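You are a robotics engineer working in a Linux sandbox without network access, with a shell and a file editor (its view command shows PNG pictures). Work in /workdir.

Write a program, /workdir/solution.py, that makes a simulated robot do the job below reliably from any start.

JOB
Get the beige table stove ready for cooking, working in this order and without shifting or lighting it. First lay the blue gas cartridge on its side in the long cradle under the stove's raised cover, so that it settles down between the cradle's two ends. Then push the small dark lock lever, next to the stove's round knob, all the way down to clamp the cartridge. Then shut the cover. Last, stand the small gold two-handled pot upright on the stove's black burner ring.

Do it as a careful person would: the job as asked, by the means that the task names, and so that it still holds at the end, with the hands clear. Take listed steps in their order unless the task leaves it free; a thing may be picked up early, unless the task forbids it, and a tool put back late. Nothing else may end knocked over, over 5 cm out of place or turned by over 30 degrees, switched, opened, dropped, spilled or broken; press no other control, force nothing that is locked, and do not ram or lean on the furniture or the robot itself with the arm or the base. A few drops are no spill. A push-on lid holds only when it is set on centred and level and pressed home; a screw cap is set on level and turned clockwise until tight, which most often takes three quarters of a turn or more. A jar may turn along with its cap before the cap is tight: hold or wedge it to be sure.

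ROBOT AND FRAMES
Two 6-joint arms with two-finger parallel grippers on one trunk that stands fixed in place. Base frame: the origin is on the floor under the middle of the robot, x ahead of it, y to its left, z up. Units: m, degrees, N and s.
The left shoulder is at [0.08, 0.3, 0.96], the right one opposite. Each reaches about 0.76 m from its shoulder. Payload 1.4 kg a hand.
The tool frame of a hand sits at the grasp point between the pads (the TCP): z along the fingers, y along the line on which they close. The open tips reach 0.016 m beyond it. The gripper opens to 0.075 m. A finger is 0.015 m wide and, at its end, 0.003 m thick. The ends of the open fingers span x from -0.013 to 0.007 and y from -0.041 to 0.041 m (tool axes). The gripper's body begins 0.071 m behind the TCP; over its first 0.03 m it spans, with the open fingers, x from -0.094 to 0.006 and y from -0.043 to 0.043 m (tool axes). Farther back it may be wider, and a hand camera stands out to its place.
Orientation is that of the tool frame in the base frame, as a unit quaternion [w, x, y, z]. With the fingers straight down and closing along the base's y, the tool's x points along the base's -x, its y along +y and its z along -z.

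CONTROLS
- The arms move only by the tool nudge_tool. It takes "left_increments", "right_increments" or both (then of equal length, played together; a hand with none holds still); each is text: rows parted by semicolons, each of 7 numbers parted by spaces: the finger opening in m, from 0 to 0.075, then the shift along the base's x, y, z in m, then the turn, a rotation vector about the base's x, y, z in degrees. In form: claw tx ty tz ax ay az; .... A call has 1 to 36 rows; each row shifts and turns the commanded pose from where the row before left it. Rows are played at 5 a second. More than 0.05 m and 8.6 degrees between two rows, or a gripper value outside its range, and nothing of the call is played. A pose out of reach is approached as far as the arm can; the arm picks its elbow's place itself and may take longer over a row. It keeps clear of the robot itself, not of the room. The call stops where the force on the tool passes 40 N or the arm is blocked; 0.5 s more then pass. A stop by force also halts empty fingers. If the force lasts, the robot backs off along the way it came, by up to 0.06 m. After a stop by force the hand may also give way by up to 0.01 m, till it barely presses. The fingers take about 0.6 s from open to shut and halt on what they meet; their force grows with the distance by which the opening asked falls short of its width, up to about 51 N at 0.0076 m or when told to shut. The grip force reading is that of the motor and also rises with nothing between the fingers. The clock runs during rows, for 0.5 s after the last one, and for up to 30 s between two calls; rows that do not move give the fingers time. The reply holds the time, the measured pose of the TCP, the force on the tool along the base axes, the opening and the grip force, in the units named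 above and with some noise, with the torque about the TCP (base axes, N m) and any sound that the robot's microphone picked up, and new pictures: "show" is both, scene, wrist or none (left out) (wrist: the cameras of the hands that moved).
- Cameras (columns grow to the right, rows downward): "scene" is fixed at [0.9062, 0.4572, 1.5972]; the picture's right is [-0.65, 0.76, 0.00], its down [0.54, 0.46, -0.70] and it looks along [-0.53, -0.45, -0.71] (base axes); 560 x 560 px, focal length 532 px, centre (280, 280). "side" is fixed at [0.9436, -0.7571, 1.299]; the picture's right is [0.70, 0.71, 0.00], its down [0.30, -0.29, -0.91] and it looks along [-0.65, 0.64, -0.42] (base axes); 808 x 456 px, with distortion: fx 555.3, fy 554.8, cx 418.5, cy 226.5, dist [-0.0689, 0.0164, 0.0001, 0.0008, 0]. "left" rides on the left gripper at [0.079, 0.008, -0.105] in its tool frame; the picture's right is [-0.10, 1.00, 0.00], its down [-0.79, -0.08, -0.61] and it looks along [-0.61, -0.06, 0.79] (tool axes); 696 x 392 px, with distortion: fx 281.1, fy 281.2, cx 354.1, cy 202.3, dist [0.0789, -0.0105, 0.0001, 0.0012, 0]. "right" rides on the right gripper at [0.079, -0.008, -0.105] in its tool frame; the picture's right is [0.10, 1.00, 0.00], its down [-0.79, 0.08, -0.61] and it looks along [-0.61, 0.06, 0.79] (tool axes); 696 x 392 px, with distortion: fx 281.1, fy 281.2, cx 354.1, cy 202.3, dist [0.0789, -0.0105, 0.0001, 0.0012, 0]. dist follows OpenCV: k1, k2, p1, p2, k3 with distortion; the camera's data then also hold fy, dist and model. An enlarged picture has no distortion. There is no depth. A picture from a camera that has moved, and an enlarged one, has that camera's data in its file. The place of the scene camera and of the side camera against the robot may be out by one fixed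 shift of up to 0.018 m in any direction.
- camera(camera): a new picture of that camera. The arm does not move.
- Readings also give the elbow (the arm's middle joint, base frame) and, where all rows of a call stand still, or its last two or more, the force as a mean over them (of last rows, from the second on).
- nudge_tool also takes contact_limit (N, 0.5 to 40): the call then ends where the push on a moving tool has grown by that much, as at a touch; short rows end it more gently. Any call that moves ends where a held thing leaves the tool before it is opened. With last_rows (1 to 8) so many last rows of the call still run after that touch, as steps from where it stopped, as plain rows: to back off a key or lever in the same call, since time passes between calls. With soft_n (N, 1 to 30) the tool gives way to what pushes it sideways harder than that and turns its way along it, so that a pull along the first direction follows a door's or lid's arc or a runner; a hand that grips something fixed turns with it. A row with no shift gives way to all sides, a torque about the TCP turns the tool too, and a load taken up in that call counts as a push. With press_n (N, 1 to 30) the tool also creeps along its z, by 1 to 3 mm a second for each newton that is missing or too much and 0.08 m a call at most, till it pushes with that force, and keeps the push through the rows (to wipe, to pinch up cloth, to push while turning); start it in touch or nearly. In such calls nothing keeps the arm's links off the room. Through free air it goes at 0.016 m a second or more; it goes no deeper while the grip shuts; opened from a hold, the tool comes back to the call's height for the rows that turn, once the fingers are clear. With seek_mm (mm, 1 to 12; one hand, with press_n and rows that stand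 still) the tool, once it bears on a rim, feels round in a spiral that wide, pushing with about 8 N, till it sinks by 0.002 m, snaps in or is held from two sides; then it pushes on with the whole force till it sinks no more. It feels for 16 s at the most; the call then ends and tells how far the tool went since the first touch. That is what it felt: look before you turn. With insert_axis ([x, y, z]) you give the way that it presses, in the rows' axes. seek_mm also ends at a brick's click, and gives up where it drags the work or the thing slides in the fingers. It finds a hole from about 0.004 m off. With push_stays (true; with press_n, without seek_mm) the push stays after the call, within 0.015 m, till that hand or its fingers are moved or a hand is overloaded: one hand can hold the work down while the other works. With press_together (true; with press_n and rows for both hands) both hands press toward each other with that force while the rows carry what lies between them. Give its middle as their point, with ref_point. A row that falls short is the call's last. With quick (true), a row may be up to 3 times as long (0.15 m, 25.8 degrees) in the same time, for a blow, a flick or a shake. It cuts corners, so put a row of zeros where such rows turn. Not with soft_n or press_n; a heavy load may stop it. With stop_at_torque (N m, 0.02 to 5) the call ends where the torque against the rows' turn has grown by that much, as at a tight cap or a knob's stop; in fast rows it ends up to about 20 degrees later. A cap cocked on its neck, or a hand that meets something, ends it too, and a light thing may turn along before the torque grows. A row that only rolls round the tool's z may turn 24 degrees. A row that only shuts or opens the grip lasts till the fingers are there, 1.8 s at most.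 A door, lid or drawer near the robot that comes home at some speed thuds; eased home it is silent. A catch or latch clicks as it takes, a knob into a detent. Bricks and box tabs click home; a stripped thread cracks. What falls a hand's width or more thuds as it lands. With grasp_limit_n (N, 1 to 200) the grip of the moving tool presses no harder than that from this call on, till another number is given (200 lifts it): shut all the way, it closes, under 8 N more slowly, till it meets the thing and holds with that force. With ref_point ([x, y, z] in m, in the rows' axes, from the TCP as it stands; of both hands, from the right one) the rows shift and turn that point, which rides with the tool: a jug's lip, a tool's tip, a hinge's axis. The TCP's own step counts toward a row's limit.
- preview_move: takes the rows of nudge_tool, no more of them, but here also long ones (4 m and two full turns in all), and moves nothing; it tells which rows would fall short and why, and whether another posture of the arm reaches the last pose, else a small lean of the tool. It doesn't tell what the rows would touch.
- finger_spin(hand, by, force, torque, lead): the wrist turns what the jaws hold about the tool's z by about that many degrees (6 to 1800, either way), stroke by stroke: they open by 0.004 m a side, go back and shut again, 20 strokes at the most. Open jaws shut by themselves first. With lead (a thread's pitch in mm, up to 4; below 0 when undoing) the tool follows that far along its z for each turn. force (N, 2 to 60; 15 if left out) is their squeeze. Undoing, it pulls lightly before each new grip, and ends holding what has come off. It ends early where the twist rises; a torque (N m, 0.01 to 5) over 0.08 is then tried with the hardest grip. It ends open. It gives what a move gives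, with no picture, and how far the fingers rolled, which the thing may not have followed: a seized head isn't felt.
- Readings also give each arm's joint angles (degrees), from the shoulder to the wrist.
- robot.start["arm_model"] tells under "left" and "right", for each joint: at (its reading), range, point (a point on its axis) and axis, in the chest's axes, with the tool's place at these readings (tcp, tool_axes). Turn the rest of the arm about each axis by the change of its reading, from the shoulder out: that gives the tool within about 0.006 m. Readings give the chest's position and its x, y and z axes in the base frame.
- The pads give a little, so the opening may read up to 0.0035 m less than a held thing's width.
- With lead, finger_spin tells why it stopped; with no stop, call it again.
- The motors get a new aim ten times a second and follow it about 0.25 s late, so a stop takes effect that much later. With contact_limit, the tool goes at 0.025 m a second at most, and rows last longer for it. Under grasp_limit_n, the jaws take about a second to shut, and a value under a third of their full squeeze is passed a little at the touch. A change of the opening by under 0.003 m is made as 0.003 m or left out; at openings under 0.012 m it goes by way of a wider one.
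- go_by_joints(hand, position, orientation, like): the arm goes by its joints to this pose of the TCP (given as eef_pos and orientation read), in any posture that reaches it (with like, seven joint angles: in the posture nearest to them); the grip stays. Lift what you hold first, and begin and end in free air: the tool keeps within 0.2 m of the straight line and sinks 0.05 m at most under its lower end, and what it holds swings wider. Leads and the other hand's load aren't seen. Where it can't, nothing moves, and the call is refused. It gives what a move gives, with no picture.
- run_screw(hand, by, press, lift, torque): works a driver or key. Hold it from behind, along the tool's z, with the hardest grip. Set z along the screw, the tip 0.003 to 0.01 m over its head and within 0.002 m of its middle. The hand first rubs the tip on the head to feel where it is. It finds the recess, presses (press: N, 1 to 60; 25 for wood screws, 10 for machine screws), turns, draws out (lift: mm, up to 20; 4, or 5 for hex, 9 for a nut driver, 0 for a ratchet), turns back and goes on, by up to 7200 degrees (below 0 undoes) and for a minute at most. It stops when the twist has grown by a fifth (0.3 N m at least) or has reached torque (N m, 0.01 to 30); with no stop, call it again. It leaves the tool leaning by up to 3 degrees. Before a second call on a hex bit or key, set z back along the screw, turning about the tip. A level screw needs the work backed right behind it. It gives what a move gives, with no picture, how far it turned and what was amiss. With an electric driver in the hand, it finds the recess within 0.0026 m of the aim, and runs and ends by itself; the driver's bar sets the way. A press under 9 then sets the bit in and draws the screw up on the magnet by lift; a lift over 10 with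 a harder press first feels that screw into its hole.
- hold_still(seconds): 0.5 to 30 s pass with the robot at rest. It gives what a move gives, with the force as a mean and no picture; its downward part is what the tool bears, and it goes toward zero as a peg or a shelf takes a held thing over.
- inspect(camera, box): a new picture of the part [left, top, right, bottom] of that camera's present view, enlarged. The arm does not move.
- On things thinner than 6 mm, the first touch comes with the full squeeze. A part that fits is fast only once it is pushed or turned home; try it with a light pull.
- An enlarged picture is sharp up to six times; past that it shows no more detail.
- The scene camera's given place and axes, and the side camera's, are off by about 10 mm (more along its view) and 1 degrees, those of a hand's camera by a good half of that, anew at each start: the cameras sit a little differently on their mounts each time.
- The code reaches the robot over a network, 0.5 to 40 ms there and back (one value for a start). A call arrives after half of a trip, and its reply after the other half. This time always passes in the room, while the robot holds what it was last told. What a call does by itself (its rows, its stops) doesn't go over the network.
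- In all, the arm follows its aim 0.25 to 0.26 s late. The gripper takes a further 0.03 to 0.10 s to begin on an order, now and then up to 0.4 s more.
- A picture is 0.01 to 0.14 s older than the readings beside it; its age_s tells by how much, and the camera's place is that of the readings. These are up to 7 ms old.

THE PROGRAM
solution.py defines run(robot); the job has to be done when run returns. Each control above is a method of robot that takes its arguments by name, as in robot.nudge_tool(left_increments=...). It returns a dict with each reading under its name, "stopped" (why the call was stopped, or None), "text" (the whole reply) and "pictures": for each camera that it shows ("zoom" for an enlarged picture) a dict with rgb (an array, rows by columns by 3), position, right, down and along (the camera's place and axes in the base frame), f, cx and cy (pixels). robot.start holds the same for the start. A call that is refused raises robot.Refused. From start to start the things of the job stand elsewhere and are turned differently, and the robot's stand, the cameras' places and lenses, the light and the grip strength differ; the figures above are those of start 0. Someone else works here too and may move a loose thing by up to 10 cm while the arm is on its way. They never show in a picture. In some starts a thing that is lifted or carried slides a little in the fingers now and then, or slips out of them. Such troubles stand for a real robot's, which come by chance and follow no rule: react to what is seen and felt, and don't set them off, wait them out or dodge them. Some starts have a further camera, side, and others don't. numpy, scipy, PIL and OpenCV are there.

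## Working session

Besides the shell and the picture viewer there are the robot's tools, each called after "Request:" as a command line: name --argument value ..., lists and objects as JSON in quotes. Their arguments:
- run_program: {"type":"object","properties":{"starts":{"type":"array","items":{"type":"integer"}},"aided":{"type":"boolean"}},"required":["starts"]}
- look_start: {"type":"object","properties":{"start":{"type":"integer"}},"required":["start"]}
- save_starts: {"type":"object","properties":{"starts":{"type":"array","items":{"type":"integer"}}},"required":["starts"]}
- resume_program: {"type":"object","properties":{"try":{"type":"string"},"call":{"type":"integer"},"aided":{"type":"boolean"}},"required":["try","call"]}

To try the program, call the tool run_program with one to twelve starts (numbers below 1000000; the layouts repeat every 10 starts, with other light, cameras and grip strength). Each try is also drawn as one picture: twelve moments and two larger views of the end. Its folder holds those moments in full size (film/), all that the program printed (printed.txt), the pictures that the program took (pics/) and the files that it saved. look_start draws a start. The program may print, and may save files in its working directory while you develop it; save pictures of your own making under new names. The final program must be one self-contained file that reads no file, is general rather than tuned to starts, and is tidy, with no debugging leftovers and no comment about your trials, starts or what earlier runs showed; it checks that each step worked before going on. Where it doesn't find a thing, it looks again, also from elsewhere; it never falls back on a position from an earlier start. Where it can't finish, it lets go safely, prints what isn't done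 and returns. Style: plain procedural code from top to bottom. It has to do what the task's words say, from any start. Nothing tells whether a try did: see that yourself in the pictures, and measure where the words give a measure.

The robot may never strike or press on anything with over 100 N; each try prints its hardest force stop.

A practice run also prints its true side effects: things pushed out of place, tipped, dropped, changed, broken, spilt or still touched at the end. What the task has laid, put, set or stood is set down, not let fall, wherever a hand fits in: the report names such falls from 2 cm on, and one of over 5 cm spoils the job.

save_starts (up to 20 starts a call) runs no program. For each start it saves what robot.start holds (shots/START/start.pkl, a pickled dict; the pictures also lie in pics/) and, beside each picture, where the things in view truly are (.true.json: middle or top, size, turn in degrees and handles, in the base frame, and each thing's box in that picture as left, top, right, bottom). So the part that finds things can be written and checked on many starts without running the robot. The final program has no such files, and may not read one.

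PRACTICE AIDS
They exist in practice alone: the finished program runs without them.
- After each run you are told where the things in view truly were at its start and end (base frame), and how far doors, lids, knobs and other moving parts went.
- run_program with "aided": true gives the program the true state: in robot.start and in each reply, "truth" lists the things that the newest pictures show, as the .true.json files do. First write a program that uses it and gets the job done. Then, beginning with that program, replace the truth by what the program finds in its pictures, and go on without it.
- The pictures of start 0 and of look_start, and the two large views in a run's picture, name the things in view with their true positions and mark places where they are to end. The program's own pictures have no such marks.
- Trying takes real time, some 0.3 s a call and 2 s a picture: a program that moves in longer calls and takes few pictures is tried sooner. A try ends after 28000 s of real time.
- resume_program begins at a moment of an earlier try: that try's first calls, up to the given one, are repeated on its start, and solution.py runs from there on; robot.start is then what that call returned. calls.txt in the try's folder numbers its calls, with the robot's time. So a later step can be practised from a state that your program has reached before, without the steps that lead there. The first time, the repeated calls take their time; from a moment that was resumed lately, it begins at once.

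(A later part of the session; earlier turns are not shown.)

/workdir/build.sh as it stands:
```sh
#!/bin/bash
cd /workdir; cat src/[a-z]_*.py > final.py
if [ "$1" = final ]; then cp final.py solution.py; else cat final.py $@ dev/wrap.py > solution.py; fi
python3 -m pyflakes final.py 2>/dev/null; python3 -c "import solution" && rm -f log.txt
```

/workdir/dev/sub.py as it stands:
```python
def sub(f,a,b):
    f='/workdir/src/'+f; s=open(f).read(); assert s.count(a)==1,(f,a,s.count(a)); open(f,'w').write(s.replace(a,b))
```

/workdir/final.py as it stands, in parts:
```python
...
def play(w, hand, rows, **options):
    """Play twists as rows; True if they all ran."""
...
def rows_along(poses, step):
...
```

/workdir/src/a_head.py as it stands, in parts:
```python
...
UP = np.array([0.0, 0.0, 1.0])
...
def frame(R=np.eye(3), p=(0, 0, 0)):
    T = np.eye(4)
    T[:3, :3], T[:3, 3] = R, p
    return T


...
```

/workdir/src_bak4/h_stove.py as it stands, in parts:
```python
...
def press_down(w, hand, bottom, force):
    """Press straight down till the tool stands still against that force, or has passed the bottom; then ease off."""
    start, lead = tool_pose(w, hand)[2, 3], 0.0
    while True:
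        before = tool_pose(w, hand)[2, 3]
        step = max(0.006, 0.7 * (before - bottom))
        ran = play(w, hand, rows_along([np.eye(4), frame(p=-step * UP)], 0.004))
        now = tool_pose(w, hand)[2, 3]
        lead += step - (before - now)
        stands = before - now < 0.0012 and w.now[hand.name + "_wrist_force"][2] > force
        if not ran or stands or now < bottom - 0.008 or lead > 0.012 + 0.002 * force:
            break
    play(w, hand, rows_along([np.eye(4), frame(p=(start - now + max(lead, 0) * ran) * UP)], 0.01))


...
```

```bash
cd /workdir && cat dev/sub.py && python3 - <<'EOF'
exec(open("dev/sub.py").read())
sub("h_stove.py", '''    """Press straight down till the tool stands still against that force, or has passed the bottom; then ease off."""
''', '''    """Press straight down, ever slower, till the tool stands still against that force or has passed the bottom."""
''')
sub("h_stove.py", '''        step = max(0.006, 0.7 * (before - bottom))
        ran = play(w, hand, rows_along([np.eye(4), frame(p=-step * UP)], 0.004))
''', '''        step = max(0.004, 0.6 * (before - bottom))
        ran = play(w, hand, [np.r_[-step * UP / 6, 0, 0, 0]] * 6)
''')
EOF
sed -n 1,18p src/h_stove.py; ./build.sh; cat src/a_head.py src/b_models.py
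```

```text
def sub(f,a,b):
    f='/workdir/src/'+f; s=open(f).read(); assert s.count(a)==1,(f,a,s.count(a)); open(f,'w').write(s.replace(a,b))
# ---------------------------------------------------------------- the lever and the cover

def press_down(w, hand, bottom, force):
    """Press straight down, ever slower, till the tool stands still against that force or has passed the bottom."""
    start, lead = tool_pose(w, hand)[2, 3], 0.0
    while True:
        before = tool_pose(w, hand)[2, 3]
        step = max(0.004, 0.6 * (before - bottom))
        ran = play(w, hand, [np.r_[-step * UP / 6, 0, 0, 0]] * 6)
        now = tool_pose(w, hand)[2, 3]
        lead += step - (before - now)
        stands = before - now < 0.0012 and w.now[hand.name + "_wrist_force"][2] > force
        if not ran or stands or now < bottom - 0.008 or lead > 0.012 + 0.002 * force:
            break
    play(w, hand, rows_along([np.eye(4), frame(p=(start - now + max(lead, 0) * ran) * UP)], 0.01))


def lever_depth(w, view):
"""Get the table stove ready: cartridge in, lock lever down, cover shut, pot on the burner ring.

The things are found by laying wire models of them over the camera pictures. The stove is the reference: each
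picture of it from a hand's camera tells how far that hand truly is from where its motors read it.
Poses are 4 x 4 matrices; a twist is a shift in metres and a rotation vector in degrees.
"""
from itertools import product
from types import SimpleNamespace

import cv2
import numpy as np
from scipy.spatial.transform import Rotation

HANDS = ("left", "right")
OPEN = 0.075
UP = np.array([0.0, 0.0, 1.0])

# The stove's frame: origin under its middle, x away from the knob's face, z up.
STOVE_TOP = 0.075
RING = np.array([0.0, 0.048, 0.115])
SEAT = np.array([0.013, -0.1172, 0.049])
HINGE = np.array([0.0, -0.171, 0.075])
LEVER = np.array([-0.150, -0.086, 0.057])
LEVER_TRAVEL = 0.028
COVER_OPEN = 115.0
LOWEST_IN_CRADLE = 0.0625  # the tool's height under which the fingers have no room to open between the walls
OVER_CRADLE = (((-0.11, 0, 0.155), 0), ((-0.1, 0.04, 0.14), -20))  # places from the seat, and headings, to look from

# The cartridge's frame: origin in its middle, x toward its nozzle. The pot's: origin under it, x through a handle.
CAN_RADIUS = 0.033
POT_RADIUS = 0.069
POT_HEIGHT = 0.075

# For each thing: the opening with which the fingers come to it, and the range that they read when they hold it.
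OPENING = {"cartridge": OPEN, "pot": 0.045}
GRIPPED = {"cartridge": (0.058, 0.069), "pot": (0.0008, 0.011)}
NARROW = 0.0685  # the opening that frees the cartridge between the cradle's walls
ASTRIDE = 0.034  # the opening with the cover's edge between the fingers


class Failed(Exception):
    """A try at a step has gone wrong."""


# ---------------------------------------------------------------- poses

def turn(v):
    return cv2.Rodrigues(np.radians(np.asarray(v, float)))[0]


def turn_between(A, B):
    """The rotation vector that takes the axes of pose A to those of pose B."""
    return Rotation.from_matrix(B[:3, :3] @ A[:3, :3].T).as_rotvec(degrees=True)


def frame(R=np.eye(3), p=(0, 0, 0)):
    T = np.eye(4)
    T[:3, :3], T[:3, 3] = R, p
    return T


def apply(T, P):
    return np.asarray(P, float) @ T[:3, :3].T + T[:3, 3]


def shifted(T, d):
    return frame(T[:3, :3], T[:3, 3] + d)


def twisted(T, x, pivot=None):
    """The pose moved by a twist about a pivot, by default its own origin."""
    R, c = turn(x[3:]), T[:3, 3] if pivot is None else pivot
    return frame(R @ T[:3, :3], R @ (T[:3, 3] - c) + c + x[:3])


def relative(A, B):
    """Pose B in the frame A."""
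    return np.linalg.solve(A, B)


def heading(d):
    return float(np.degrees(np.arctan2(d[1], d[0])))


def yawed(yaw, p):
    return frame(turn([0, 0, yaw]), p)


def level(T):
    return yawed(heading(T[:3, 0]), T[:3, 3])


def unrolled(T):
    """The pose turned about its x till its y is level."""
    y = np.cross(UP, T[:3, 0])
    y /= np.linalg.norm(y)
    return frame(np.c_[T[:3, 0], y, np.cross(T[:3, 0], y)], T[:3, 3])


def pointing(p, yaw, tilt=0.0, roll=0.0):
    """A tool pose with the fingers down, their tips leaning by tilt toward yaw and by roll to the left of it."""
    return frame(turn([0, 0, yaw]) @ turn([roll, 0, 0]) @ turn([0, 180 - tilt, 0]), p)


def spread(shift, angle, axes=np.eye(3)):
    """Covariance of a twist from its deviations along and about the given axes."""
    A = np.kron(np.eye(2), axes)
    return A @ np.diag(np.r_[np.broadcast_to(shift, 3), np.broadcast_to(angle, 3)] ** 2) @ A.T


# ---------------------------------------------------------------- shapes

def solid(a, b, dark=False, drawn="abs"):
    """Convex body between the polygons a and b. drawn names the edges to look for: of a, of b, of the sides."""
    a, b = np.array(a, float), np.array(b, float)
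    n, i = len(a), np.arange(len(a))
    a2, b2 = np.roll(a, -1, 0), np.roll(b, -1, 0)
    normals = np.vstack([np.cross(a2 - a, b - a), np.cross(a[1] - a[0], a[2] - a[0]),
                         np.cross(b[1] - b[0], b[2] - b[0])])
    anchors = np.vstack([a, a[0], b[0]])
    normals /= np.linalg.norm(normals, axis=1)[:, None]
    normals *= np.sign(((anchors - (a + b).mean(0) / 2) * normals).sum(1))[:, None]
    return {"a": a, "b": b, "normals": normals, "offsets": (normals * anchors).sum(1), "dark": dark,
            "from": np.vstack([a, b, a]), "to": np.vstack([a2, b2, b]),
            "drawn": np.repeat([c in drawn for c in "abs"], n),
            "faces": np.c_[np.tile(i, 3), np.r_[np.full(n, n), np.full(n, n + 1), (i - 1) % n]]}


def block(x, y, z, T=np.eye(4), **looks):
    corners = [(x[0], y[0]), (x[1], y[0]), (x[1], y[1]), (x[0], y[1])]
    return solid(*[apply(T, [(u, v, zi) for u, v in corners]) for zi in z], **looks)


def drum(r, z, T=np.eye(4), sides=32, **looks):
    t = np.arange(sides) * 2 * np.pi / sides
    return solid(*[apply(T, np.c_[ri * np.cos(t), ri * np.sin(t), np.full(sides, zi)])
                   for ri, zi in zip(np.broadcast_to(r, 2), z)], **looks)


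def rod(a, b, r, **looks):
    """A level round bar from a to b."""
    d = np.subtract(b, a)
    return drum(r, (0, np.linalg.norm(d)), yawed(heading(d), a) @ frame(turn([0, 90, 0])), 12, **looks)


def placed(solids, T):
    return [solid(apply(T, s["a"]), apply(T, s["b"])) for s in solids]


def cover_shape(angle):
    T = frame(turn([angle, 0, 0]), HINGE)
    return [block((-0.135, 0.135), (0.003, 0.097), (0.0153, 0.017), T),
            block((-0.135, 0.135), (0.003, 0.0045), (0.0015, 0.0153), T),
            block((-0.029, 0.029), (0.073, 0.0925), (0.017, 0.032), T, dark=True)]


def lever_shape(down):
    return [block((-0.158, -0.135), (-0.0965, -0.0755), (0.051 - down, 0.056 - down), dark=True)]


def body_shape():
    along_x, ring = turn([0, 90, 0]), frame(p=RING * [1, 1, 0])
    parts = [block((-0.1336, 0.1336), (-0.0717, 0.1666), (0.01, STOVE_TOP)),
             block((-0.135, -0.1124), (-0.1675, -0.0717), (0.01, STOVE_TOP)),
             block((0.1254, 0.135), (-0.1675, -0.0717), (0.01, STOVE_TOP)),
             block((-0.1124, 0.1254), (-0.1675, -0.1628), (0.01, STOVE_TOP)),
             block((-0.1124, 0.1254), (-0.1628, -0.0717), (0.01, 0.016), drawn=""),
             drum(0.1007, (STOVE_TOP, 0.085), ring, 16, dark=True),
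             drum(0.036, (0.085, 0.104), ring, 16, drawn=""),
             drum(0.0185, (-0.1447, -0.135), frame(along_x, (0, -0.132, 0.042)), 16, dark=True),
             block((-0.1565, -0.1447), (-0.136, -0.128), (0.0225, 0.0615), dark=True),
             drum(0.012, (-0.1015, -0.0915), frame(along_x, SEAT * [0, 1, 1]), 12)]
    for k in range(5):
        T = ring @ yawed(72 * k, (0, 0, 0))
        parts += [block((0.0324, 0.1118), (-0.0027, 0.0027), (0.1024, RING[2]), T, dark=True),
                  block((0.097, 0.1118), (-0.0027, 0.0027), (STOVE_TOP, 0.1024), T, dark=True)]
    return parts


def can_shape():
    T = frame(turn([0, 90, 0]))
    return [drum(CAN_RADIUS, (-0.093, 0.043), T), drum(CAN_RADIUS, (0.043, 0.0695), T, drawn="bs"),
            drum((CAN_RADIUS, 0.02), (0.0695, 0.087), T, drawn="bs"), drum(0.015, (0.087, 0.093), T, 16, drawn="bs")]


def pot_shape(handles=True):
    parts = [drum(0.0686, (0.004, 0.072), sides=48, drawn="as"),
             drum(0.072, (0.072, 0.0745), sides=48, drawn="ab"),
             drum(0.0685, (0.0745, POT_HEIGHT), sides=48, drawn="b")]
    for s in (-1, 1) if handles else ():
        path = [(s * x, y, 0.066) for x, y in ((0.063, -0.028), (0.1035, -0.024), (0.1035, 0.024), (0.063, 0.028))]
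        parts += [rod(a, b, 0.0043, dark=True, drawn="s") for a, b in zip(path, path[1:])]
    return parts


def finger_shape(opening):
    """Both fingers and their carriage, in the tool's frame."""
    # At each z: the x of the slanted and of the straight edge, the y of the inner face, and of the outer at each edge.
    cuts = [(0.0145, -0.0055, 0.0063, 0.0001, 0.0027, 0.0027), (-0.009, -0.025, 0.0056, 0.0004, 0.0074, 0.0074),
            (-0.029, -0.0427, 0.0071, 0.0017, 0.011, 0.0137), (-0.058, -0.09, 0.007, 0.002, 0.017, 0.027),
            (-0.07, -0.094, 0.007, 0.002, 0.017, 0.027)]
    parts = [block((-0.094, 0.008), (-0.047, 0.047), (-0.09, -0.058), drawn="")]
    for s in (-1, 1):
        rings = [[(x, s * (opening / 2 + y), z) for x, y in ((x0, y0), (x1, y0), (x1, y2), (x0, y1))]
                 for z, x0, x1, y0, y1, y2 in cuts]
        parts += [solid(a, b, dark=True, drawn=d) for a, b, d in zip(rings, rings[1:], ("as", "s", "", ""))]
    return parts


def wrist_shape():
    """The gripper's motor, and the camera on its stalk."""
    return [drum(0.032, (-0.19, -0.09), frame(p=(-0.044, 0, 0)), 8),
            block((0.066, 0.096), (-0.02, 0.02), (-0.124, -0.094)),
            block((-0.02, 0.07), (-0.012, 0.012), (-0.128, -0.11))]


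def hand_shape(opening):
    return finger_shape(opening) + wrist_shape()


def skin(solids, spacing=0.009):
    """Points all over the sides of the solids."""
    points = []
    for s in solids:
        a, b = s["a"], s["b"]
        for t in np.linspace(0, 1, 2 + int(np.linalg.norm(b - a, axis=1).max() / spacing)):
            ring = a + t * (b - a)
            step = np.roll(ring, -1, 0) - ring
            for corner, d in zip(ring, step):
                n = 1 + int(np.linalg.norm(d) / spacing)
                points.append(corner + d * (np.arange(n) / n)[:, None])
    return np.vstack(points)


def gap(solids, P):
    """A lower bound of the distance between the points and the solids; below 0 where one is inside."""
    return min((P @ s["normals"].T - s["offsets"]).max(1).min() for s in solids)


def wire(solids, spacing=0.004):
    """Points along the solids' edges, each with its direction and the normals of the two faces that meet there."""
    rows = []
    for s in solids:
        d = s["to"] - s["from"]
        length = np.linalg.norm(d, axis=1)
        count = np.maximum(1, np.round(length / spacing)).astype(int)
        e = np.repeat(np.arange(len(d)), count)
        u = np.concatenate([(np.arange(c) + 0.5) / c for c in count])
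        e, u = e[s["drawn"][e]], u[s["drawn"][e]]
        rows.append(np.c_[s["from"][e] + d[e] * u[:, None], (d / length[:, None])[e], s["normals"][s["faces"][e, 0]],
                          s["normals"][s["faces"][e, 1]], np.full(len(e), s["dark"]), (length / count / spacing)[e]])
    a = np.vstack(rows)
    return {"P": a[:, :3], "along": a[:, 3:6], "N1": a[:, 6:9], "N2": a[:, 9:12], "dark": a[:, 12] > 0,
            "weight": np.minimum(a[:, 13], 1.0), "solids": solids}


def hidden(solids, P, eye):
    """Which of the points are covered by one of the solids, seen from eye."""
    covered = np.zeros(len(P), bool)
    for s in solids:
        rate = (eye - P) @ s["normals"].T
        t = (s["offsets"] - 2e-4 - P @ s["normals"].T) / np.where(np.abs(rate) < 1e-12, 1e-12, rate)
        covered |= np.maximum(np.where(rate < 0, t, 0).max(1), 0) < np.minimum(np.where(rate < 0, 1, t).min(1), 1)
    return covered


BODY = body_shape()
CAN = can_shape()
POT = pot_shape()
BOWL = pot_shape(handles=False)
SHAPES = {"cartridge": CAN, "pot": POT}
```

```bash
cd /workdir && cat src/c_vision.py
```

```text
# ---------------------------------------------------------------- pictures

def prepare(pic):
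    """A view: the picture without distortion, the logarithms of its colours, and its camera's matrix and pose."""
    K = np.array([[pic["f"], 0, pic["cx"] - 0.5], [0, pic.get("fy", pic["f"]), pic["cy"] - 0.5], [0, 0, 1]])
    rgb = np.ascontiguousarray(pic["rgb"])
    valid = np.ones(rgb.shape[:2], np.uint8)
    if pic.get("dist") is not None:
        maps = cv2.initUndistortRectifyMap(K, np.array(pic["dist"], float), None, K, rgb.shape[1::-1], cv2.CV_32FC1)
        rgb = cv2.remap(rgb, *maps, cv2.INTER_CUBIC, borderMode=cv2.BORDER_REPLICATE)
        valid = cv2.remap(valid, *maps, cv2.INTER_NEAREST)
    u, _, vt = np.linalg.svd(np.c_[pic["right"], pic["down"], pic["along"]])
    return {"log": cv2.GaussianBlur(np.log(rgb.astype(np.float32) + 25), (0, 0), 0.7), "K": K, "kept": {},
            "pose": frame(u @ vt, pic["position"]),
            "valid": cv2.erode(valid, np.ones((7, 7), np.uint8), borderValue=0)}


def project(view, P):
    """Pixels of points in the base frame."""
    c = (P - view["pose"][:3, 3]) @ view["pose"][:3, :3]
    return c[..., :2] / np.maximum(c[..., 2:], 1e-3) * np.diag(view["K"])[:2] + view["K"][:2, 2]


def nearest(view, uv):
    """Row and column of the nearest pixel; the picture's border stands for all that lies outside."""
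    h, w = view["valid"].shape
    return np.clip(np.rint(uv[..., 1]), 0, h - 1).astype(int), np.clip(np.rint(uv[..., 0]), 0, w - 1).astype(int)


def masked(view, solids, T=np.eye(4), grow=5):
    """The view without the pixels that the solids take up."""
    mask = np.zeros_like(view["valid"])
    for s in solids:
        uv = np.clip(project(view, apply(T, s["from"])), -5000, 5000)
        cv2.fillConvexPoly(mask, cv2.convexHull(np.rint(uv).astype(np.int32)), 1)
    return {**view, "valid": view["valid"] * (cv2.dilate(mask, np.ones((2 * grow + 1,) * 2, np.uint8)) == 0)}


def outline(view, model, T, screens=()):
    """The edges of a model at pose T that show in the view: points, pixels, outward normals there, and weights."""
    eye = view["pose"][:3, 3]
    own_eye = apply(np.linalg.inv(T), eye)
    ray = own_eye - model["P"]
    ray /= np.linalg.norm(ray, axis=1)[:, None]
    c1, c2 = (ray * model["N1"]).sum(1), (ray * model["N2"]).sum(1)
    rim = (c1 > 0) != (c2 > 0)
    fold = (c1 > 0.1) & (c2 > 0.1) & ((model["N1"] * model["N2"]).sum(1) < 0.6) & ~model["dark"]
    P = apply(T, model["P"])
    uv = project(view, P)
    i = np.flatnonzero((rim | fold) & (view["valid"][nearest(view, uv)] > 0))
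    i = i[~hidden(model["solids"], model["P"][i], own_eye) & ~hidden(screens, P[i], eye)]
    t, out = (project(view, P[i] + 1e-4 * d @ T[:3, :3].T) - uv[i]
              for d in (model["along"][i], model["N1"][i] + model["N2"][i]))
    n = np.c_[t[:, 1], -t[:, 0]] / (np.linalg.norm(t, axis=1)[:, None] + 1e-12)
    n *= np.where((out * n).sum(1) < 0, -1, 1)[:, None]
    return {"own": model["P"][i], "uv": uv[i], "n": n, "dark": model["dark"][i],
            "weight": model["weight"][i] * np.where(rim[i], 1.0, 0.6)}


def contrast(g):
    """The grey part and the size of a change of colour, in which a change of hue counts double."""
    grey = g.mean(-1)
    return grey, np.sqrt(grey ** 2 + 4 * ((g - grey[..., None]) ** 2).mean(-1))


def find_edges(view, o, reach):
    """For each point of an outline: how far along its normal the likeliest edge is, and how clear."""
    s = np.arange(-reach - 2, reach + 3, dtype=float)
    line = o["uv"][:, None] + s[None, :, None] * o["n"][:, None]
    side = np.c_[-o["n"][:, 1], o["n"][:, 0]][:, None]
    colours = sum(cv2.remap(view["log"], (line + k * side).astype(np.float32), None, cv2.INTER_LINEAR,
                            borderMode=cv2.BORDER_REPLICATE) for k in (-1.5, 0, 1.5)) / 3
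    grey, size = contrast((colours[:, 2:] - colours[:, :-2]) / 2)
    size = np.where((grey < 0) & o["dark"][:, None], 0.2 * size, size)
    core = size[:, 1:-1]
    peak = (core >= size[:, :-2]) & (core > size[:, 2:]) & (view["valid"][nearest(view, line[:, 2:-2])] > 0)
    clear = peak * core / (core + 0.04)
    i, k = np.arange(len(clear)), (clear * np.exp(-0.5 * (s[2:-2] / (0.8 * reach)) ** 2)).argmax(1)
    a, b, c = size[i, k], size[i, k + 1], size[i, k + 2]
    return s[k + 2] + np.clip(0.5 * (a - c) / np.minimum(a - 2 * b + c, -1e-9), -1, 1), clear[i, k]


def match(view, o):
    """The share of an outline that lies on edges of the picture; little of it in view counts against it."""
    if len(o["uv"]) == 0:
        return 0.0
    d, clear = find_edges(view, o, 3)
    return float((clear * o["weight"] * np.exp(-0.5 * (d / 1.2) ** 2)).sum() / (o["weight"].sum() + 4))


def edge_maps(view):
    """Blurred edge strength by the normal's direction: 16 maps for edges that grow lighter, 16 for any."""
    if "edges" not in view["kept"]:
        gx, gy = (cv2.Sobel(view["log"], cv2.CV_32F, dx, 1 - dx, scale=1 / 8) for dx in (1, 0))
        steps = [contrast(gx * float(np.cos(a)) + gy * float(np.sin(a))) for a in np.arange(8) * np.pi / 8]
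        maps = []
        for k, (grey, size) in enumerate(steps):
            s = np.maximum(size - 1.5 * steps[(k + 4) % 8][1], 0)
            s /= s + 0.04
            maps.append([cv2.GaussianBlur(cv2.dilate(m, np.ones((5, 5), np.uint8)), (0, 0), 1.7)
                         for m in (s * (grey > 0), s * (grey < 0), s)])
        view["kept"]["edges"] = np.array([m[kind] for kind in (0, 1, 2, 2) for m in maps])
    return view["kept"]["edges"]


def rough_match(view, o, T, twists, pivot):
    """For many twists of pose T at once, how well the outline then meets edges of the picture."""
    k = np.linspace(0, len(o["uv"]) - 1, min(len(o["uv"]), 220)).astype(int)
    channel = np.rint(np.arctan2(o["n"][k, 1], o["n"][k, 0]) * 8 / np.pi).astype(int) % 16 + 16 * ~o["dark"][k]
    P, weight = apply(T, o["own"][k]) - pivot, o["weight"][k] * (1 + o["dark"][k])
    scores = []
    for x in np.array_split(twists, 1 + len(twists) // 2000):
        R = Rotation.from_rotvec(x[:, 3:], degrees=True).as_matrix()
        row, col = nearest(view, project(view, P @ R.transpose(0, 2, 1) + pivot + x[:, None, :3]))
        scores.append((edge_maps(view)[channel, row, col] * view["valid"][row, col]) @ weight)
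    return np.concatenate(scores) / weight.sum()


def refine(view, model, T, cov, pivot=None, x=np.zeros(6), screens=(), reaches=(10, 7, 5, 4, 3, 3)):
    """The twist of pose T, near x and likely under cov, that lays the model's edges on those of the picture."""
    prior = information = np.linalg.inv(cov)
    for reach in reaches:
        o = outline(view, model, twisted(T, x, pivot), screens)
        if len(o["uv"]) < 12:
            break
        d, clear = find_edges(view, o, reach)
        aim = o["uv"] + o["n"] * d[:, None]

        def miss(y):
            return ((project(view, apply(twisted(T, y, pivot), o["own"])) - aim) * o["n"]).sum(1)

        for _ in range(3):
            r = miss(x)
            J = np.array([(miss(x + e) - r) / e.sum() for e in np.diag([1e-5] * 3 + [1e-3] * 3)]).T
            weight = 0.1 * clear * o["weight"] / (1 + (r / (0.3 * reach)) ** 2)
            information = J.T @ (J * weight[:, None]) + prior
            x = x - np.linalg.solve(information, J.T @ (weight * r) + prior @ x)
    pose = twisted(T, x, pivot)
    o = outline(view, model, pose, screens)
    return SimpleNamespace(pose=pose, twist=x, cov=np.linalg.inv(information), score=match(view, o),
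                           seen=float(o["weight"].sum()), odd=float(np.sqrt(x @ prior @ x)))


def best_few(scores, places, count, apart):
    """Indices of the best scores whose places lie apart from each other."""
    scores, found = np.array(scores, float), []
    while len(found) < count and np.isfinite(scores.max()):
        found.append(int(scores.argmax()))
        scores[np.linalg.norm(places - places[found[-1]], axis=1) < apart] = -np.inf
    return found


def align(view, model, T, cov, pivot=None, screens=(), tries=4, retries=0):
    """Like refine, from the best of many twists drawn from cov, and then from some twists round the best fit."""
    def worth(fit):
        return fit.score * (fit.seen + 1) ** 0.3 / (1 + 0.003 * fit.odd ** 2)

    pivot = T[:3, 3] if pivot is None else pivot
    o = outline(view, model, T, screens)
    if len(o["uv"]) < 12:
        return refine(view, model, T, cov, pivot, screens=screens)
    twists = 1.4 * np.random.default_rng(0).standard_normal((6000, 6)) @ np.linalg.cholesky(cov).T
    middle = apply(T, o["own"].mean(0)) - pivot
    places = project(view, pivot + middle + twists[:, :3] + np.cross(np.radians(twists[:, 3:]), middle))
    starts = [np.zeros(6)] + [twists[i] for i in best_few(rough_match(view, o, T, twists, pivot), places, tries, 5)]
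    best = max((refine(view, model, T, cov, pivot, x, screens) for x in starts), key=worth)
    nearby = [refine(view, model, T, cov, pivot, x, screens, (7, 5, 4, 3, 3))
              for x in best.twist + 0.3 * twists[:retries]]
    return max([best] + nearby, key=worth)


def mean_over(view, image, P):
    """The mean of an image over each set of points, and the share of them that is in view."""
    row, col = nearest(view, project(view, P))
    ok = view["valid"][row, col] > 0
    return (image[row, col] * ok).sum(-1) / np.maximum(ok.sum(-1), 1), ok.mean(-1)


def grid(middle, reach, step):
    x, y = np.meshgrid(*[np.arange(-r, r + 1e-9, step) for r in np.broadcast_to(reach, 2)])
    return np.c_[x.ravel(), y.ravel(), np.zeros(x.size)] + middle


def blueness(view):
    r, g, b = cv2.split(cv2.GaussianBlur(view["log"], (0, 0), 1.5))
    return np.clip((g + b) / 2 - r - np.maximum(g - b - 0.25, 0), -0.45, 0.25)


def goldness(view):
    r, g, b = cv2.split(cv2.GaussianBlur(view["log"], (0, 0), 1.5))
    return np.clip(g - b - np.maximum(r - g - 0.25, 0) - 2 * np.maximum(g - r, 0), 0.2, 0.75)


def golden(view, T):
    """Whether the picture has the pot's colour where a pot at this pose would be."""
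    return mean_over(view, goldness(view), apply(T, grid(POT_HEIGHT * UP, 0.045, 0.009)))[0] > 0.42


def can_colour(view, blue, middles, axes):
    """How much bluer than their surroundings the labels of cartridges at these places would be."""
    across = np.cross(axes, middles - view["pose"][:3, 3])
    across *= CAN_RADIUS / np.linalg.norm(across, axis=1)[:, None]
    label = np.array(list(product(np.linspace(-0.08, 0.032, 6), (-0.7, 0, 0.7))))
    around = np.array(list(product(np.linspace(-0.08, 0.057, 6), (-1.4, 1.4))) + [(-0.125, 0), (0.09, 0), (0.115, 0)])
    (inner, share), (outer, outer_share) = (
        mean_over(view, blue, middles[:, None] + axes[:, None] * p[:, :1] + across[:, None] * p[:, 1:])
        for p in (label, around))
    return np.where((share > 0.3) & (outer_share > 0.2), (inner - outer) * np.sqrt(share), 0)


def median_colour(view, P, screens=()):
    """The median redness and blueness at those of the points that show; not numbers if too few do."""
    row, col = nearest(view, project(view, P))
    ok = (view["valid"][row, col] > 0) & ~hidden(screens, P, view["pose"][:3, 3])
    if ok.mean() < 0.2:
        return np.full(2, np.nan)
    return np.median(view["log"][row[ok], col[ok]] @ np.array([[1, 0, 0], [-1, 0.5, 0.5]]).T, axis=0)


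def can_surface(view, T, start, end, screens):
    """The colour of a stretch of a cartridge's side."""
    eye = apply(np.linalg.inv(T), view["pose"][:3, 3])
    angles = np.arctan2(eye[2], eye[1]) + np.radians(np.arange(-40, 41, 10))
    P = [(x, CAN_RADIUS * np.cos(a), CAN_RADIUS * np.sin(a)) for x in np.arange(start, end, 0.003) for a in angles]
    return median_colour(view, apply(T, P), screens)


def fit_can(view, T, cov, screens, tries=4):
    """Align a cartridge. The cream band between its label and its nozzle tells its ends apart: band is 1 where
    that shows in its place, -1 where it doesn't, and 0 where the place is out of sight."""
    fit = align(view, wire(CAN, 0.003), T, cov, None, screens, tries)
    step = (can_surface(view, fit.pose, 0.048, 0.065, screens) - can_surface(view, fit.pose, 0.012, 0.038, screens))[0]
    fit.band = int(step > 0.22) - int(step <= 0.22)
    return fit


def search_can(view, middle, reach, screens, on_table):
    """The best fit of a cartridge that lies with its middle at the height of the given point and near it, or None."""
    blue, bare = blueness(view), masked(view, screens, grow=2) if on_table else view
    spots, yaws = grid(middle, reach, 0.01), np.arange(0, 360, 10)
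    axes = np.c_[np.cos(np.radians(yaws)), np.sin(np.radians(yaws)), 0 * yaws]
    scores = np.concatenate([can_colour(bare, blue, spots, np.tile(a, (len(spots), 1))) for a in axes])
    spots, axes = np.tile(spots, (len(axes), 1)), np.repeat(axes, len(spots), 0)
    fits = []
    for i in best_few(scores, spots - 0.025 * axes, 4, 0.035):
        T = yawed(heading(axes[i]), spots[i])
        for U in (T, T @ yawed(180, (-0.05, 0, 0))) if scores[i] > max(0.08, 0.5 * scores.max()) else ():
            cov = spread((0.016, 0.007, 0.007 if on_table else 0.012), (0.1, 1 if on_table else 8, 6), U[:3, :3])
            fit = fit_can(view, U, cov, screens, 3)
            table = median_colour(bare, grid(middle - CAN_RADIUS * UP, 0.2, 0.01))
            darker, bluer = (can_surface(view, fit.pose, -0.085, 0.037, screens) - table) * [-1, 1]
            fit.merit = fit.score + 0.2 * fit.band + 0.3 * min(bluer, 0.5) + 0.3 * min(darker, 0.4)
            fit.sure = fit.band > 0 and fit.score > 0.45 and fit.merit > 0.85
            if fit.score > 0.36 and fit.seen > 40 and bluer > 0.15 and fit.merit > 0.6:
                fits.append(fit)
    return max(fits, key=lambda fit: fit.merit, default=None)


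def fit_handles(view, T, screens):
    """Turn a pot whose bowl lies on the picture's edges about its axis till its handles do, too."""
    handles, cover = wire(POT[len(BOWL):], 0.003), list(screens) + placed(BOWL, T)
    turns = [T @ yawed(yaw, (0, 0, 0)) for yaw in range(0, 180, 3)]
    T = max(turns, key=lambda U: match(view, outline(view, handles, U, cover)))
    return refine(view, wire(POT, 0.003), T, spread(0.003, (1, 1, 3), T[:3, :3]), screens=screens, reaches=(5, 4, 3))


def fit_tipped(view, spot, screens):
    """The best fit of a pot that leans or lies on its side, where an upright one at this spot would show."""
    bowl, guesses, shifts = wire(BOWL, 0.003), [], grid((0, 0, 0), 0.048, 0.008)
    ray = spot + 0.05 * UP - view["pose"][:3, 3]
    for tilt, yaw in product((15, 32, 50, 70, 90), range(0, 360, 15)):
        height = np.dot((POT_HEIGHT / 2, POT_RADIUS), (np.cos(np.radians(tilt)), np.sin(np.radians(tilt))))
        middle = spot + 0.05 * UP + ray * (height - 0.05) / ray[2]
        T = yawed(yaw, middle) @ frame(turn([0, tilt, 0])) @ frame(p=-POT_HEIGHT / 2 * UP)
        o = outline(view, bowl, T)
        if len(o["uv"]) > 60:
            scores = rough_match(view, o, T, np.c_[shifts, 0 * shifts], middle)
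            guesses.append((scores.max(), shifted(T, shifts[scores.argmax()])))
    guesses.sort(key=lambda guess: -guess[0])
    poses = [align(view, bowl, T, spread(0.006, (6, 6, 0.1), T[:3, :3]), apply(T, POT_HEIGHT / 2 * UP), screens, 2).pose
             for _, T in guesses[:6]]
    return max((fit_handles(view, T, screens) for T in poses), key=lambda fit: fit.score, default=None)


def search_pot(view, middle, reach, screens, on_table):
    """The best fit of a pot that rests at the height of the given point and near it, or None."""
    gold, spots = goldness(view), grid(middle, reach, 0.008)
    t = np.arange(16) * np.pi / 8
    circle = np.c_[np.cos(t), np.sin(t), 0 * t]
    inner, share = mean_over(view, gold, spots[:, None] + np.vstack([0.03 * circle, 0.058 * circle]) + POT_HEIGHT * UP)
    outer = mean_over(view, gold, spots[:, None] + 0.09 * circle + POT_HEIGHT * UP)[0]
    scores, fits = np.where(share > 0.3, (inner - outer) * np.sqrt(share), 0), []
    cov = spread((0.01, 0.01, 0.006), (1, 1, 0.1)) if on_table else spread(0.01, (8, 8, 0.1))
    for i in best_few(scores, spots, 3, 0.03):
        if scores[i] > max(0.06, 0.6 * scores.max()):
            bowl = align(view, wire(BOWL, 0.003), frame(p=spots[i]), cov, None, screens, 3)
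            fit = fit_handles(view, bowl.pose, screens)
            if on_table and fit.score < 0.55 and scores[i] == scores.max():
                tipped = fit_tipped(view, spots[i], screens)
                fit = tipped if tipped is not None and tipped.score > fit.score + 0.08 else fit
            fit.merit = fit.score + 0.5 * scores[i]
            fit.sure = fit.score > 0.45 and fit.merit > 0.63 and golden(view, fit.pose)
            if fit.score > 0.3 and fit.seen > 60:
                fits.append(fit)
    return max(fits, key=lambda fit: fit.merit, default=None)


def search_stove(view, middle, reach, shape):
    """The best fit of the stove anywhere near the given point, its knob toward the robot, or None."""
    model, guesses = wire(shape), []
    whole = {**view, "valid": np.ones_like(view["valid"])}
    shifts = np.vstack([grid((0, 0, z), reach, 0.008) for z in (-0.05, 0, 0.05)])
    for yaw in range(-42, 43, 6):
        T = yawed(yaw, middle)
        scores = rough_match(view, outline(whole, model, T), T, np.c_[shifts, 0 * shifts], T[:3, 3])
        guesses += [(scores[i], shifted(T, shifts[i])) for i in best_few(scores, shifts, 2, 0.03)]
    guesses.sort(key=lambda guess: -guess[0])
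    fits = [align(view, model, T, spread((0.015, 0.015, 0.02), (0.7, 0.7, 2)), tries=2) for _, T in guesses[:4]]
    return max((fit for fit in fits if fit.score > 0.38 and fit.seen > 200), key=lambda fit: fit.score, default=None)
```

```bash
cd /workdir && cat src/e_looks.py src/f_hold.py
```

```text
# ---------------------------------------------------------------- looking

def hand_picture(w, hand):
    """A view from the hand at rest; its pose is still the one that came with the picture."""
    play(w, hand, np.zeros((1, 6)), show="wrist")
    reply = w.now if hand.name in w.now.get("pictures", {}) else w.robot.camera(camera=hand.name)
    return prepare(reply["pictures"][hand.name])


def calibrate(w, hand):
    """Find the camera's seat on the hand from where it sees the fingers, at two openings; True if both agree."""
    mounts, scores = [], []
    for opening in (0.04, OPEN):
        set_grip(w, hand, opening)
        view, T = hand_picture(w, hand), read_pose(w, hand)
        fit = align(view, wire(finger_shape(width(w, hand)), 0.002), T,
                    spread((0.005, 0.005, 0.008), 0.3, view["pose"][:3, :3]), view["pose"][:3, 3], tries=8)
        mounts.append(relative(fit.pose, view["pose"]))
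        scores.append(fit.score)
    hand.mount = mounts[int(np.argmax(scores))]
    agree = np.linalg.norm(mounts[0][:3, 3] - mounts[1][:3, 3]) < 0.003
    if agree:
        hand.mount[:3, 3] = (mounts[0][:3, 3] + 2 * mounts[1][:3, 3]) / 3
    return agree and min(scores) > 0.4


def look(w, hand):
    """A view from the hand without its fingers. Where the stove shows, that corrects the hand's pose."""
    view = hand_picture(w, hand)
    T, H = tool_pose(w, hand), error_map(hand, joints(w, hand))
    view["pose"] = T @ hand.mount
    view = masked(view, finger_shape(width(w, hand)), T)
    if hand.looked is not None:
        way = np.linalg.norm(T[:3, 3] - hand.looked[:3, 3]) + 0.002 * np.linalg.norm(turn_between(hand.looked, T))
        hand.cov[6:, 6:] += spread(0.0015 + 0.015 * way, 0.4 + 2 * way)
    hand.looked, cov = T, H @ hand.cov @ H.T
    bare = masked(view, SHAPES[hand.held], T @ hand.grip, 8) if hand.held else view
    fit = align(bare, wire(stove_shape(w)), w.stove, cov, T[:3, 3], loose_things(w), tries=8, retries=8)
    view["anchored"] = fit.score > 0.36 and fit.seen > 40 and fit.odd < 7
    if view["anchored"]:
        gain = hand.cov @ H.T @ np.linalg.inv(cov)
        hand.error = hand.error - gain @ fit.twist
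        hand.cov = hand.cov - gain @ (cov - fit.cov) @ gain.T
        view["pose"] = tool_pose(w, hand) @ hand.mount
    elif fit.seen > 250:
        w.stove_in_doubt = True
        raise Failed("the stove doesn't show where it should")
    return view


def room_view(w, camera):
    """A view from a fixed camera without the arms, its pose corrected by the stove if that is known."""
    view = prepare(w.robot.camera(camera=camera)["pictures"][camera])
    cube = 0.03 * np.array([[1, 1, 1], [-1, 1, -1], [-1, -1, 1], [1, -1, -1]])
    for hand in w.hands.values():
        T, points, _ = truly_at(hand, joints(w, hand))
        links = [solid(a + cube, b + cube) for a, b in zip(points[1:], points[2:])]
        view = masked(masked(view, links), hand_shape(width(w, hand)), T, 2)
    if not w.stove_in_doubt:
        fit = align(view, wire(stove_shape(w)), w.stove, spread(0.015, 1.0), view["pose"][:3, 3], loose_things(w))
        if fit.score > 0.38 and fit.seen > 100:
            view["pose"] = w.stove @ relative(fit.pose, view["pose"])
    return view


def viewpoint(w, hand, target, swing=0.0):
    """A high pose from which the hand's camera sees the target clear of the fingers."""
    out = outward(hand, target)[0]
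    ahead = turn([0, 0, swing]) @ out
    for height, tilt in product((0.27, 0.24), (22, 16, 10, 28, 34, 40, 48)):
        T = pointing(target * [1, 1, 0] + (w.stove[2, 3] + height) * UP, heading(ahead), tilt)
        eye = apply(T, hand.mount[:3, 3])
        back = (eye[2] - target[2]) * np.tan(np.radians(tilt + 19)) - (target - eye) @ ahead
        T = shifted(T, -back * ahead)
        if outward(hand, T[:3, 3])[1] > 0.19 and slack(hand, T) > 4:
            return T
    return pointing(hand.points[0] * [1, 1, 0] + 0.22 * out + (w.stove[2, 3] + 0.24) * UP, heading(out), 8)


def side_of(hand):
    return np.sign(hand.points[0][1])


def park(w, hand, swing=10, reach=0.21, height=0.26, tilt=20):
    """Take the hand to a high place in front of its shoulder, beside the stove."""
    yaw = swing * side_of(hand)
    place = hand.points[0] * [1, 1, 0] + turn([0, 0, yaw]) @ [reach, 0, w.stove[2, 3] + height]
    travel(w, hand, pointing(place, yaw, tilt))


def find_stove(w):
    """Search the fixed cameras' pictures for the stove, then those of the hands."""
    middle = np.array([0.5, 0.0, w.robot.start["chest position"][2] - 0.18])
    for camera in w.cameras * 2 + list(HANDS):
        if camera in HANDS:
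            hand = w.hands[camera]
            if not hand.held:
                out = outward(hand, middle)[0]
                back_off(w, hand)
                straight(w, hand, pointing(hand.points[0] * [1, 1, 0] + 0.25 * out + (middle[2] + 0.28) * UP,
                                           heading(out), 35), step=0.025)
            view = masked(hand_picture(w, hand), finger_shape(width(w, hand)), read_pose(w, hand), 20)
        else:
            view = room_view(w, camera)
        fit = search_stove(view, middle, (0.2, 0.25), stove_shape(w))
        if fit is not None:
            w.stove, w.stove_in_doubt = level(fit.pose), False
            for hand in w.hands.values():
                hand.error, hand.cov = np.zeros(12), UNCHECKED.copy()
            return
    raise Failed("the stove isn't to be seen")


def search(w, name, view, middle, reach, height=0.0):
    """The best fit in a view of the cartridge or the pot with its underside at that height over the table, or None."""
    middle = middle * [1, 1, 0] + (w.stove[2, 3] + height + (CAN_RADIUS if name == "cartridge" else 0)) * UP
    screens = placed(stove_shape(w), w.stove) + loose_things(w, name)
    fit = (search_can if name == "cartridge" else search_pot)(view, middle, reach, screens, height == 0)
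    if fit is not None and height == 0 and fit.pose[2, 2] > np.cos(np.radians(8)):
        ray = fit.pose[:3, 3] - view["pose"][:3, 3]
        fit.pose = shifted(level(fit.pose), ray * (middle[2] - fit.pose[2, 3]) / ray[2])
    return fit


def note(w, name, T):
    """Note a thing's pose. It counts as level unless it clearly leans."""
    T = unrolled(T) if name == "cartridge" else T
    w.things[name] = level(T) if T[2, 2] > np.cos(np.radians(4)) else T


def lose(w, name, near):
    """Note that a thing isn't where it was thought to be."""
    w.things[name], w.last[name] = None, near[:3, 3]


def inspect_table(w, hand, name, place, reach):
    """Search round a place on the table from the hand; what is in doubt gets more looks from other sides."""
    side = side_of(hand)
    for swing in (0, -30, 30):
        x, y, _ = apply(np.linalg.inv(w.stove), place)
        beside = apply(w.stove, (x, side * max(side * y, 0.35 if swing == 0 else 0.29), 0))
        travel(w, hand, viewpoint(w, hand, beside, side * swing))
        fit = search(w, name, look(w, hand), place, reach)
        if fit is None:
            return False
        if fit.sure:
            note(w, name, fit.pose)
            return True
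        place, reach = fit.pose[:3, 3], 0.1
    return False


def inspect_stove(w, hand, name):
    """Search the stove's top and its cradle from the hand, for a thing that has fallen there."""
    place = apply(w.stove, SEAT if name == "cartridge" else RING)
    heights = (0.02, 0.045, STOVE_TOP, RING[2]) if name == "cartridge" else (0.05, 0.085, RING[2])
    for swing in (0, -25, 25):
        travel(w, hand, viewpoint(w, hand, place, side_of(hand) * swing))
        view = look(w, hand)
        fits = [search(w, name, view, place, (0.16, 0.22), height) for height in heights]
        fits = [fit for fit in fits if fit is not None and over_stove(w, fit.pose[:3, 3], 0.06)]
        if not fits:
            return False
        fit = max(fits, key=lambda fit: fit.merit)
        if fit.sure:
            note(w, name, fit.pose)
            return True
        place = fit.pose[:3, 3]
    return False


def locate(w, hand, name):
    """Find a thing: near its last place, where a fixed camera suggests, or anywhere on the hand's side."""
    hand.opening = OPEN
    if name in w.last:
        if over_stove(w, w.last[name], 0.02) and inspect_stove(w, hand, name):
            return
        if inspect_table(w, hand, name, w.last[name], 0.2):
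            return
        if over_stove(w, w.last[name], 0.1) and inspect_stove(w, hand, name):
            return
    places = [apply(w.stove, (x, side_of(hand) * y, 0)) for x, y in ((0, 0.35), (-0.05, 0.55), (0.15, 0.4))]
    park(w, hand)
    for camera in w.cameras:
        fit = search(w, name, room_view(w, camera), places[0], 0.3)
        if fit is not None and inspect_table(w, hand, name, fit.pose[:3, 3], 0.15):
            return
    if not (any(inspect_table(w, hand, name, place, 0.28) for place in places) or inspect_stove(w, hand, name)):
        raise Failed("the %s isn't to be seen" % name)


def follow(w, hand, name):
    """Look whether a thing is still where it was, and note its place anew. False if it isn't."""
    view, T = look(w, hand), w.things[name]
    screens = placed(stove_shape(w), w.stove)
    if name == "cartridge":
        fit = fit_can(view, T, spread((0.006, 0.004, 0.004), (0.1, 1.5, 2), T[:3, :3]), screens)
        there = fit.band >= 0 or fit.score > 0.55
    else:
        fit = align(view, wire(POT, 0.003), T, spread(0.004, (1, 1, 2)), None, screens)
        there = golden(view, fit.pose) or fit.score > 0.5
    there = there and fit.score > 0.38 and fit.seen > 25 and fit.odd < 6
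    if there:
        note(w, name, fit.pose)
    return there


# ---------------------------------------------------------------- taking and setting down

def backed_off(T, distance):
    """The tool's pose raised in the plane of its fingers."""
    up = UP - T[2, 1] * T[:3, 1]
    return shifted(T, distance * up / np.linalg.norm(up))


def back_off(w, hand):
    """Draw the hand up from what lies between and under its fingers, slowly at first."""
    T = tool_pose(w, hand)
    straight(w, hand, backed_off(T, 0.04), step=0.008)
    straight(w, hand, within_reach(hand, backed_off(T, 0.075)))


def room_to_take(w, hand, name, pose, grasp):
    """How far the open hand stays from all else when it comes down on a thing at this pose; -1 if it can't."""
    poses, points = [pose @ backed_off(grasp, z) for z in (0, 0.035, 0.07)], skin(hand_shape(OPENING[name]))
    if (apply(poses[0], points)[:, 2].min() < w.stove[2, 3] + 0.003 or min(slack(hand, T) for T in poses[::2]) < 4
            or gap(SHAPES[name], apply(grasp, skin(wrist_shape()))) < 0.008):
        return -1.0
    things = placed(stove_shape(w), w.stove) + loose_things(w, name)
    return min(gap(things, apply(T, points)) for T in poses)


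def touching(p, yaw, tilt, roll):
    """The pose in which the lowest part of the shut fingers is at p."""
    T = pointing((0, 0, 0), yaw, tilt, roll)
    tips = apply(T, skin(finger_shape(0.0), 0.003))
    return shifted(T, p - tips[tips[:, 2] < tips[:, 2].min() + 0.002].mean(0))


def take(w, hand, name, grasp, opening):
    """Come down on a thing, watching it, and grip it."""
    hand.opening, trouble = opening, "has moved"
    travel(w, hand, w.things[name] @ backed_off(grasp, 0.07))
    for heights in ((0.065, 0.04), (0.02, 0.0), (0.0,)):
        if not follow(w, hand, name):
            break
        for z in heights:
            settle(w, hand, w.things[name] @ backed_off(grasp, z))
    else:
        set_grip(w, hand, 0.0)
        if GRIPPED[name][0] < width(w, hand) < GRIPPED[name][1]:
            hand.held, hand.grip = name, relative(tool_pose(w, hand), w.things[name])
            hand.grip[1, 3] = np.linalg.inv(grasp)[1, 3]
            return
        set_grip(w, hand, opening)
        trouble = "wasn't gripped"
    lose(w, name, w.things[name])
    raise Failed("the %s %s" % (name, trouble))


def held_pose(w, hand):
    return tool_pose(w, hand) @ hand.grip


def holding_at(hand, T):
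    """The tool's pose that brings the held thing to T."""
    return T @ np.linalg.inv(hand.grip)


def feel_grip(w, hand):
    """Fail if the held thing has left the fingers; its place then counts as unknown."""
    name = hand.held
    if w.now[hand.name + "_finger_force"] < 15:
        set_grip(w, hand, 0.0)
    if not GRIPPED[name][0] < width(w, hand) < GRIPPED[name][1]:
        lose(w, name, held_pose(w, hand))
        hand.held = None
        raise Failed("the %s slipped out of the fingers" % name)


def check_grip(w, hand):
    """Feel and look how the held thing sits in the fingers."""
    feel_grip(w, hand)
    view = look(w, hand)
    feel_grip(w, hand)
    T, pose, model = tool_pose(w, hand), held_pose(w, hand), wire(SHAPES[hand.held], 0.003)
    for scale in (1, 3):
        cov = spread(scale * np.array([0.004, 0.001, 0.004]), (2, 4 * scale, 1.5), T[:3, :3])
        fit = align(view, model, pose, cov, T[:3, 3])
        if fit.score > 0.42 and fit.seen > 20:
            hand.grip = relative(T, fit.pose)
            return


def let_go(w, hand, opening):
    """Open the fingers and draw them up off the thing."""
    feel_grip(w, hand)
    w.things[hand.held], hand.held = level(held_pose(w, hand)), None
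    set_grip(w, hand, opening)
    back_off(w, hand)


def carry_over(w, hand, goal):
    """Carry the held thing low over the table to the stove's side, turning it on the way, and from there to a pose
    over the stove. That keeps it from the table's edge for as long as it is high."""
    x, y, z = apply(np.linalg.inv(w.stove), goal[:3, 3])
    low = 0.03 + (CAN_RADIUS if hand.held == "cartridge" else 0)
    points, solids = hand_points(w, hand), placed(stove_shape(w), w.stove)
    for out in np.arange(0.26, 0.42, 0.01) if not over_stove(w, held_pose(w, hand)[:3, 3]) else ():
        T = holding_at(hand, shifted(goal, w.stove[:3, :3] @ [-x, side_of(hand) * out - y, low - z]))
        if gap(solids, apply(T, points)) > 0.04 and slack(hand, T) > 3:
            travel(w, hand, T)
            check_grip(w, hand)
            break
    travel(w, hand, holding_at(hand, goal))


def set_down(w, hand, rest):
    """Carry the held thing to just above a place, lower it on to it, and let go."""
    above = shifted(rest, 0.03 * UP)
    if over_stove(w, rest[:3, 3]):
        carry_over(w, hand, above)
    else:
        travel(w, hand, holding_at(hand, above))
    for z, within in ((0.012, 0.003), (-0.001, 0.0025)):
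        check_grip(w, hand)
        settle(w, hand, holding_at(hand, shifted(rest, z * UP)), within)
    let_go(w, hand, OPENING[hand.held])


def plan_rest(w, hand, name, grasps):
    """A pose for a thing on the table beside the stove, near where it is, that suits all of these grasps."""
    middle = (-0.025, side_of(hand) * 0.38, CAN_RADIUS if name == "cartridge" else 0)
    spots = [np.add(middle, (x, y, 0)) for x, y in product((-0.015, 0.015), (-0.025, 0.025))]
    options = []
    for spot, yaw in product(spots, range(0, 360, 10)):
        rest = w.stove @ yawed(yaw, spot)
        spare = min(slack(hand, rest @ grasp) for grasp in grasps)
        swing = sum(np.linalg.norm(turn_between(w.stove @ pointing(spot, 0), rest @ grasp)) for grasp in grasps)
        options.append((min(spare, 22) - swing / 15 - 50 * np.linalg.norm(rest[:3, 3] - w.things[name][:3, 3]), rest))
    for _, rest in sorted(options, key=lambda option: -option[0]):
        if all(room_to_take(w, hand, name, rest, grasp) > 0.019 for grasp in grasps):
            return rest
    raise Failed("there is no place to put the %s" % name)
```

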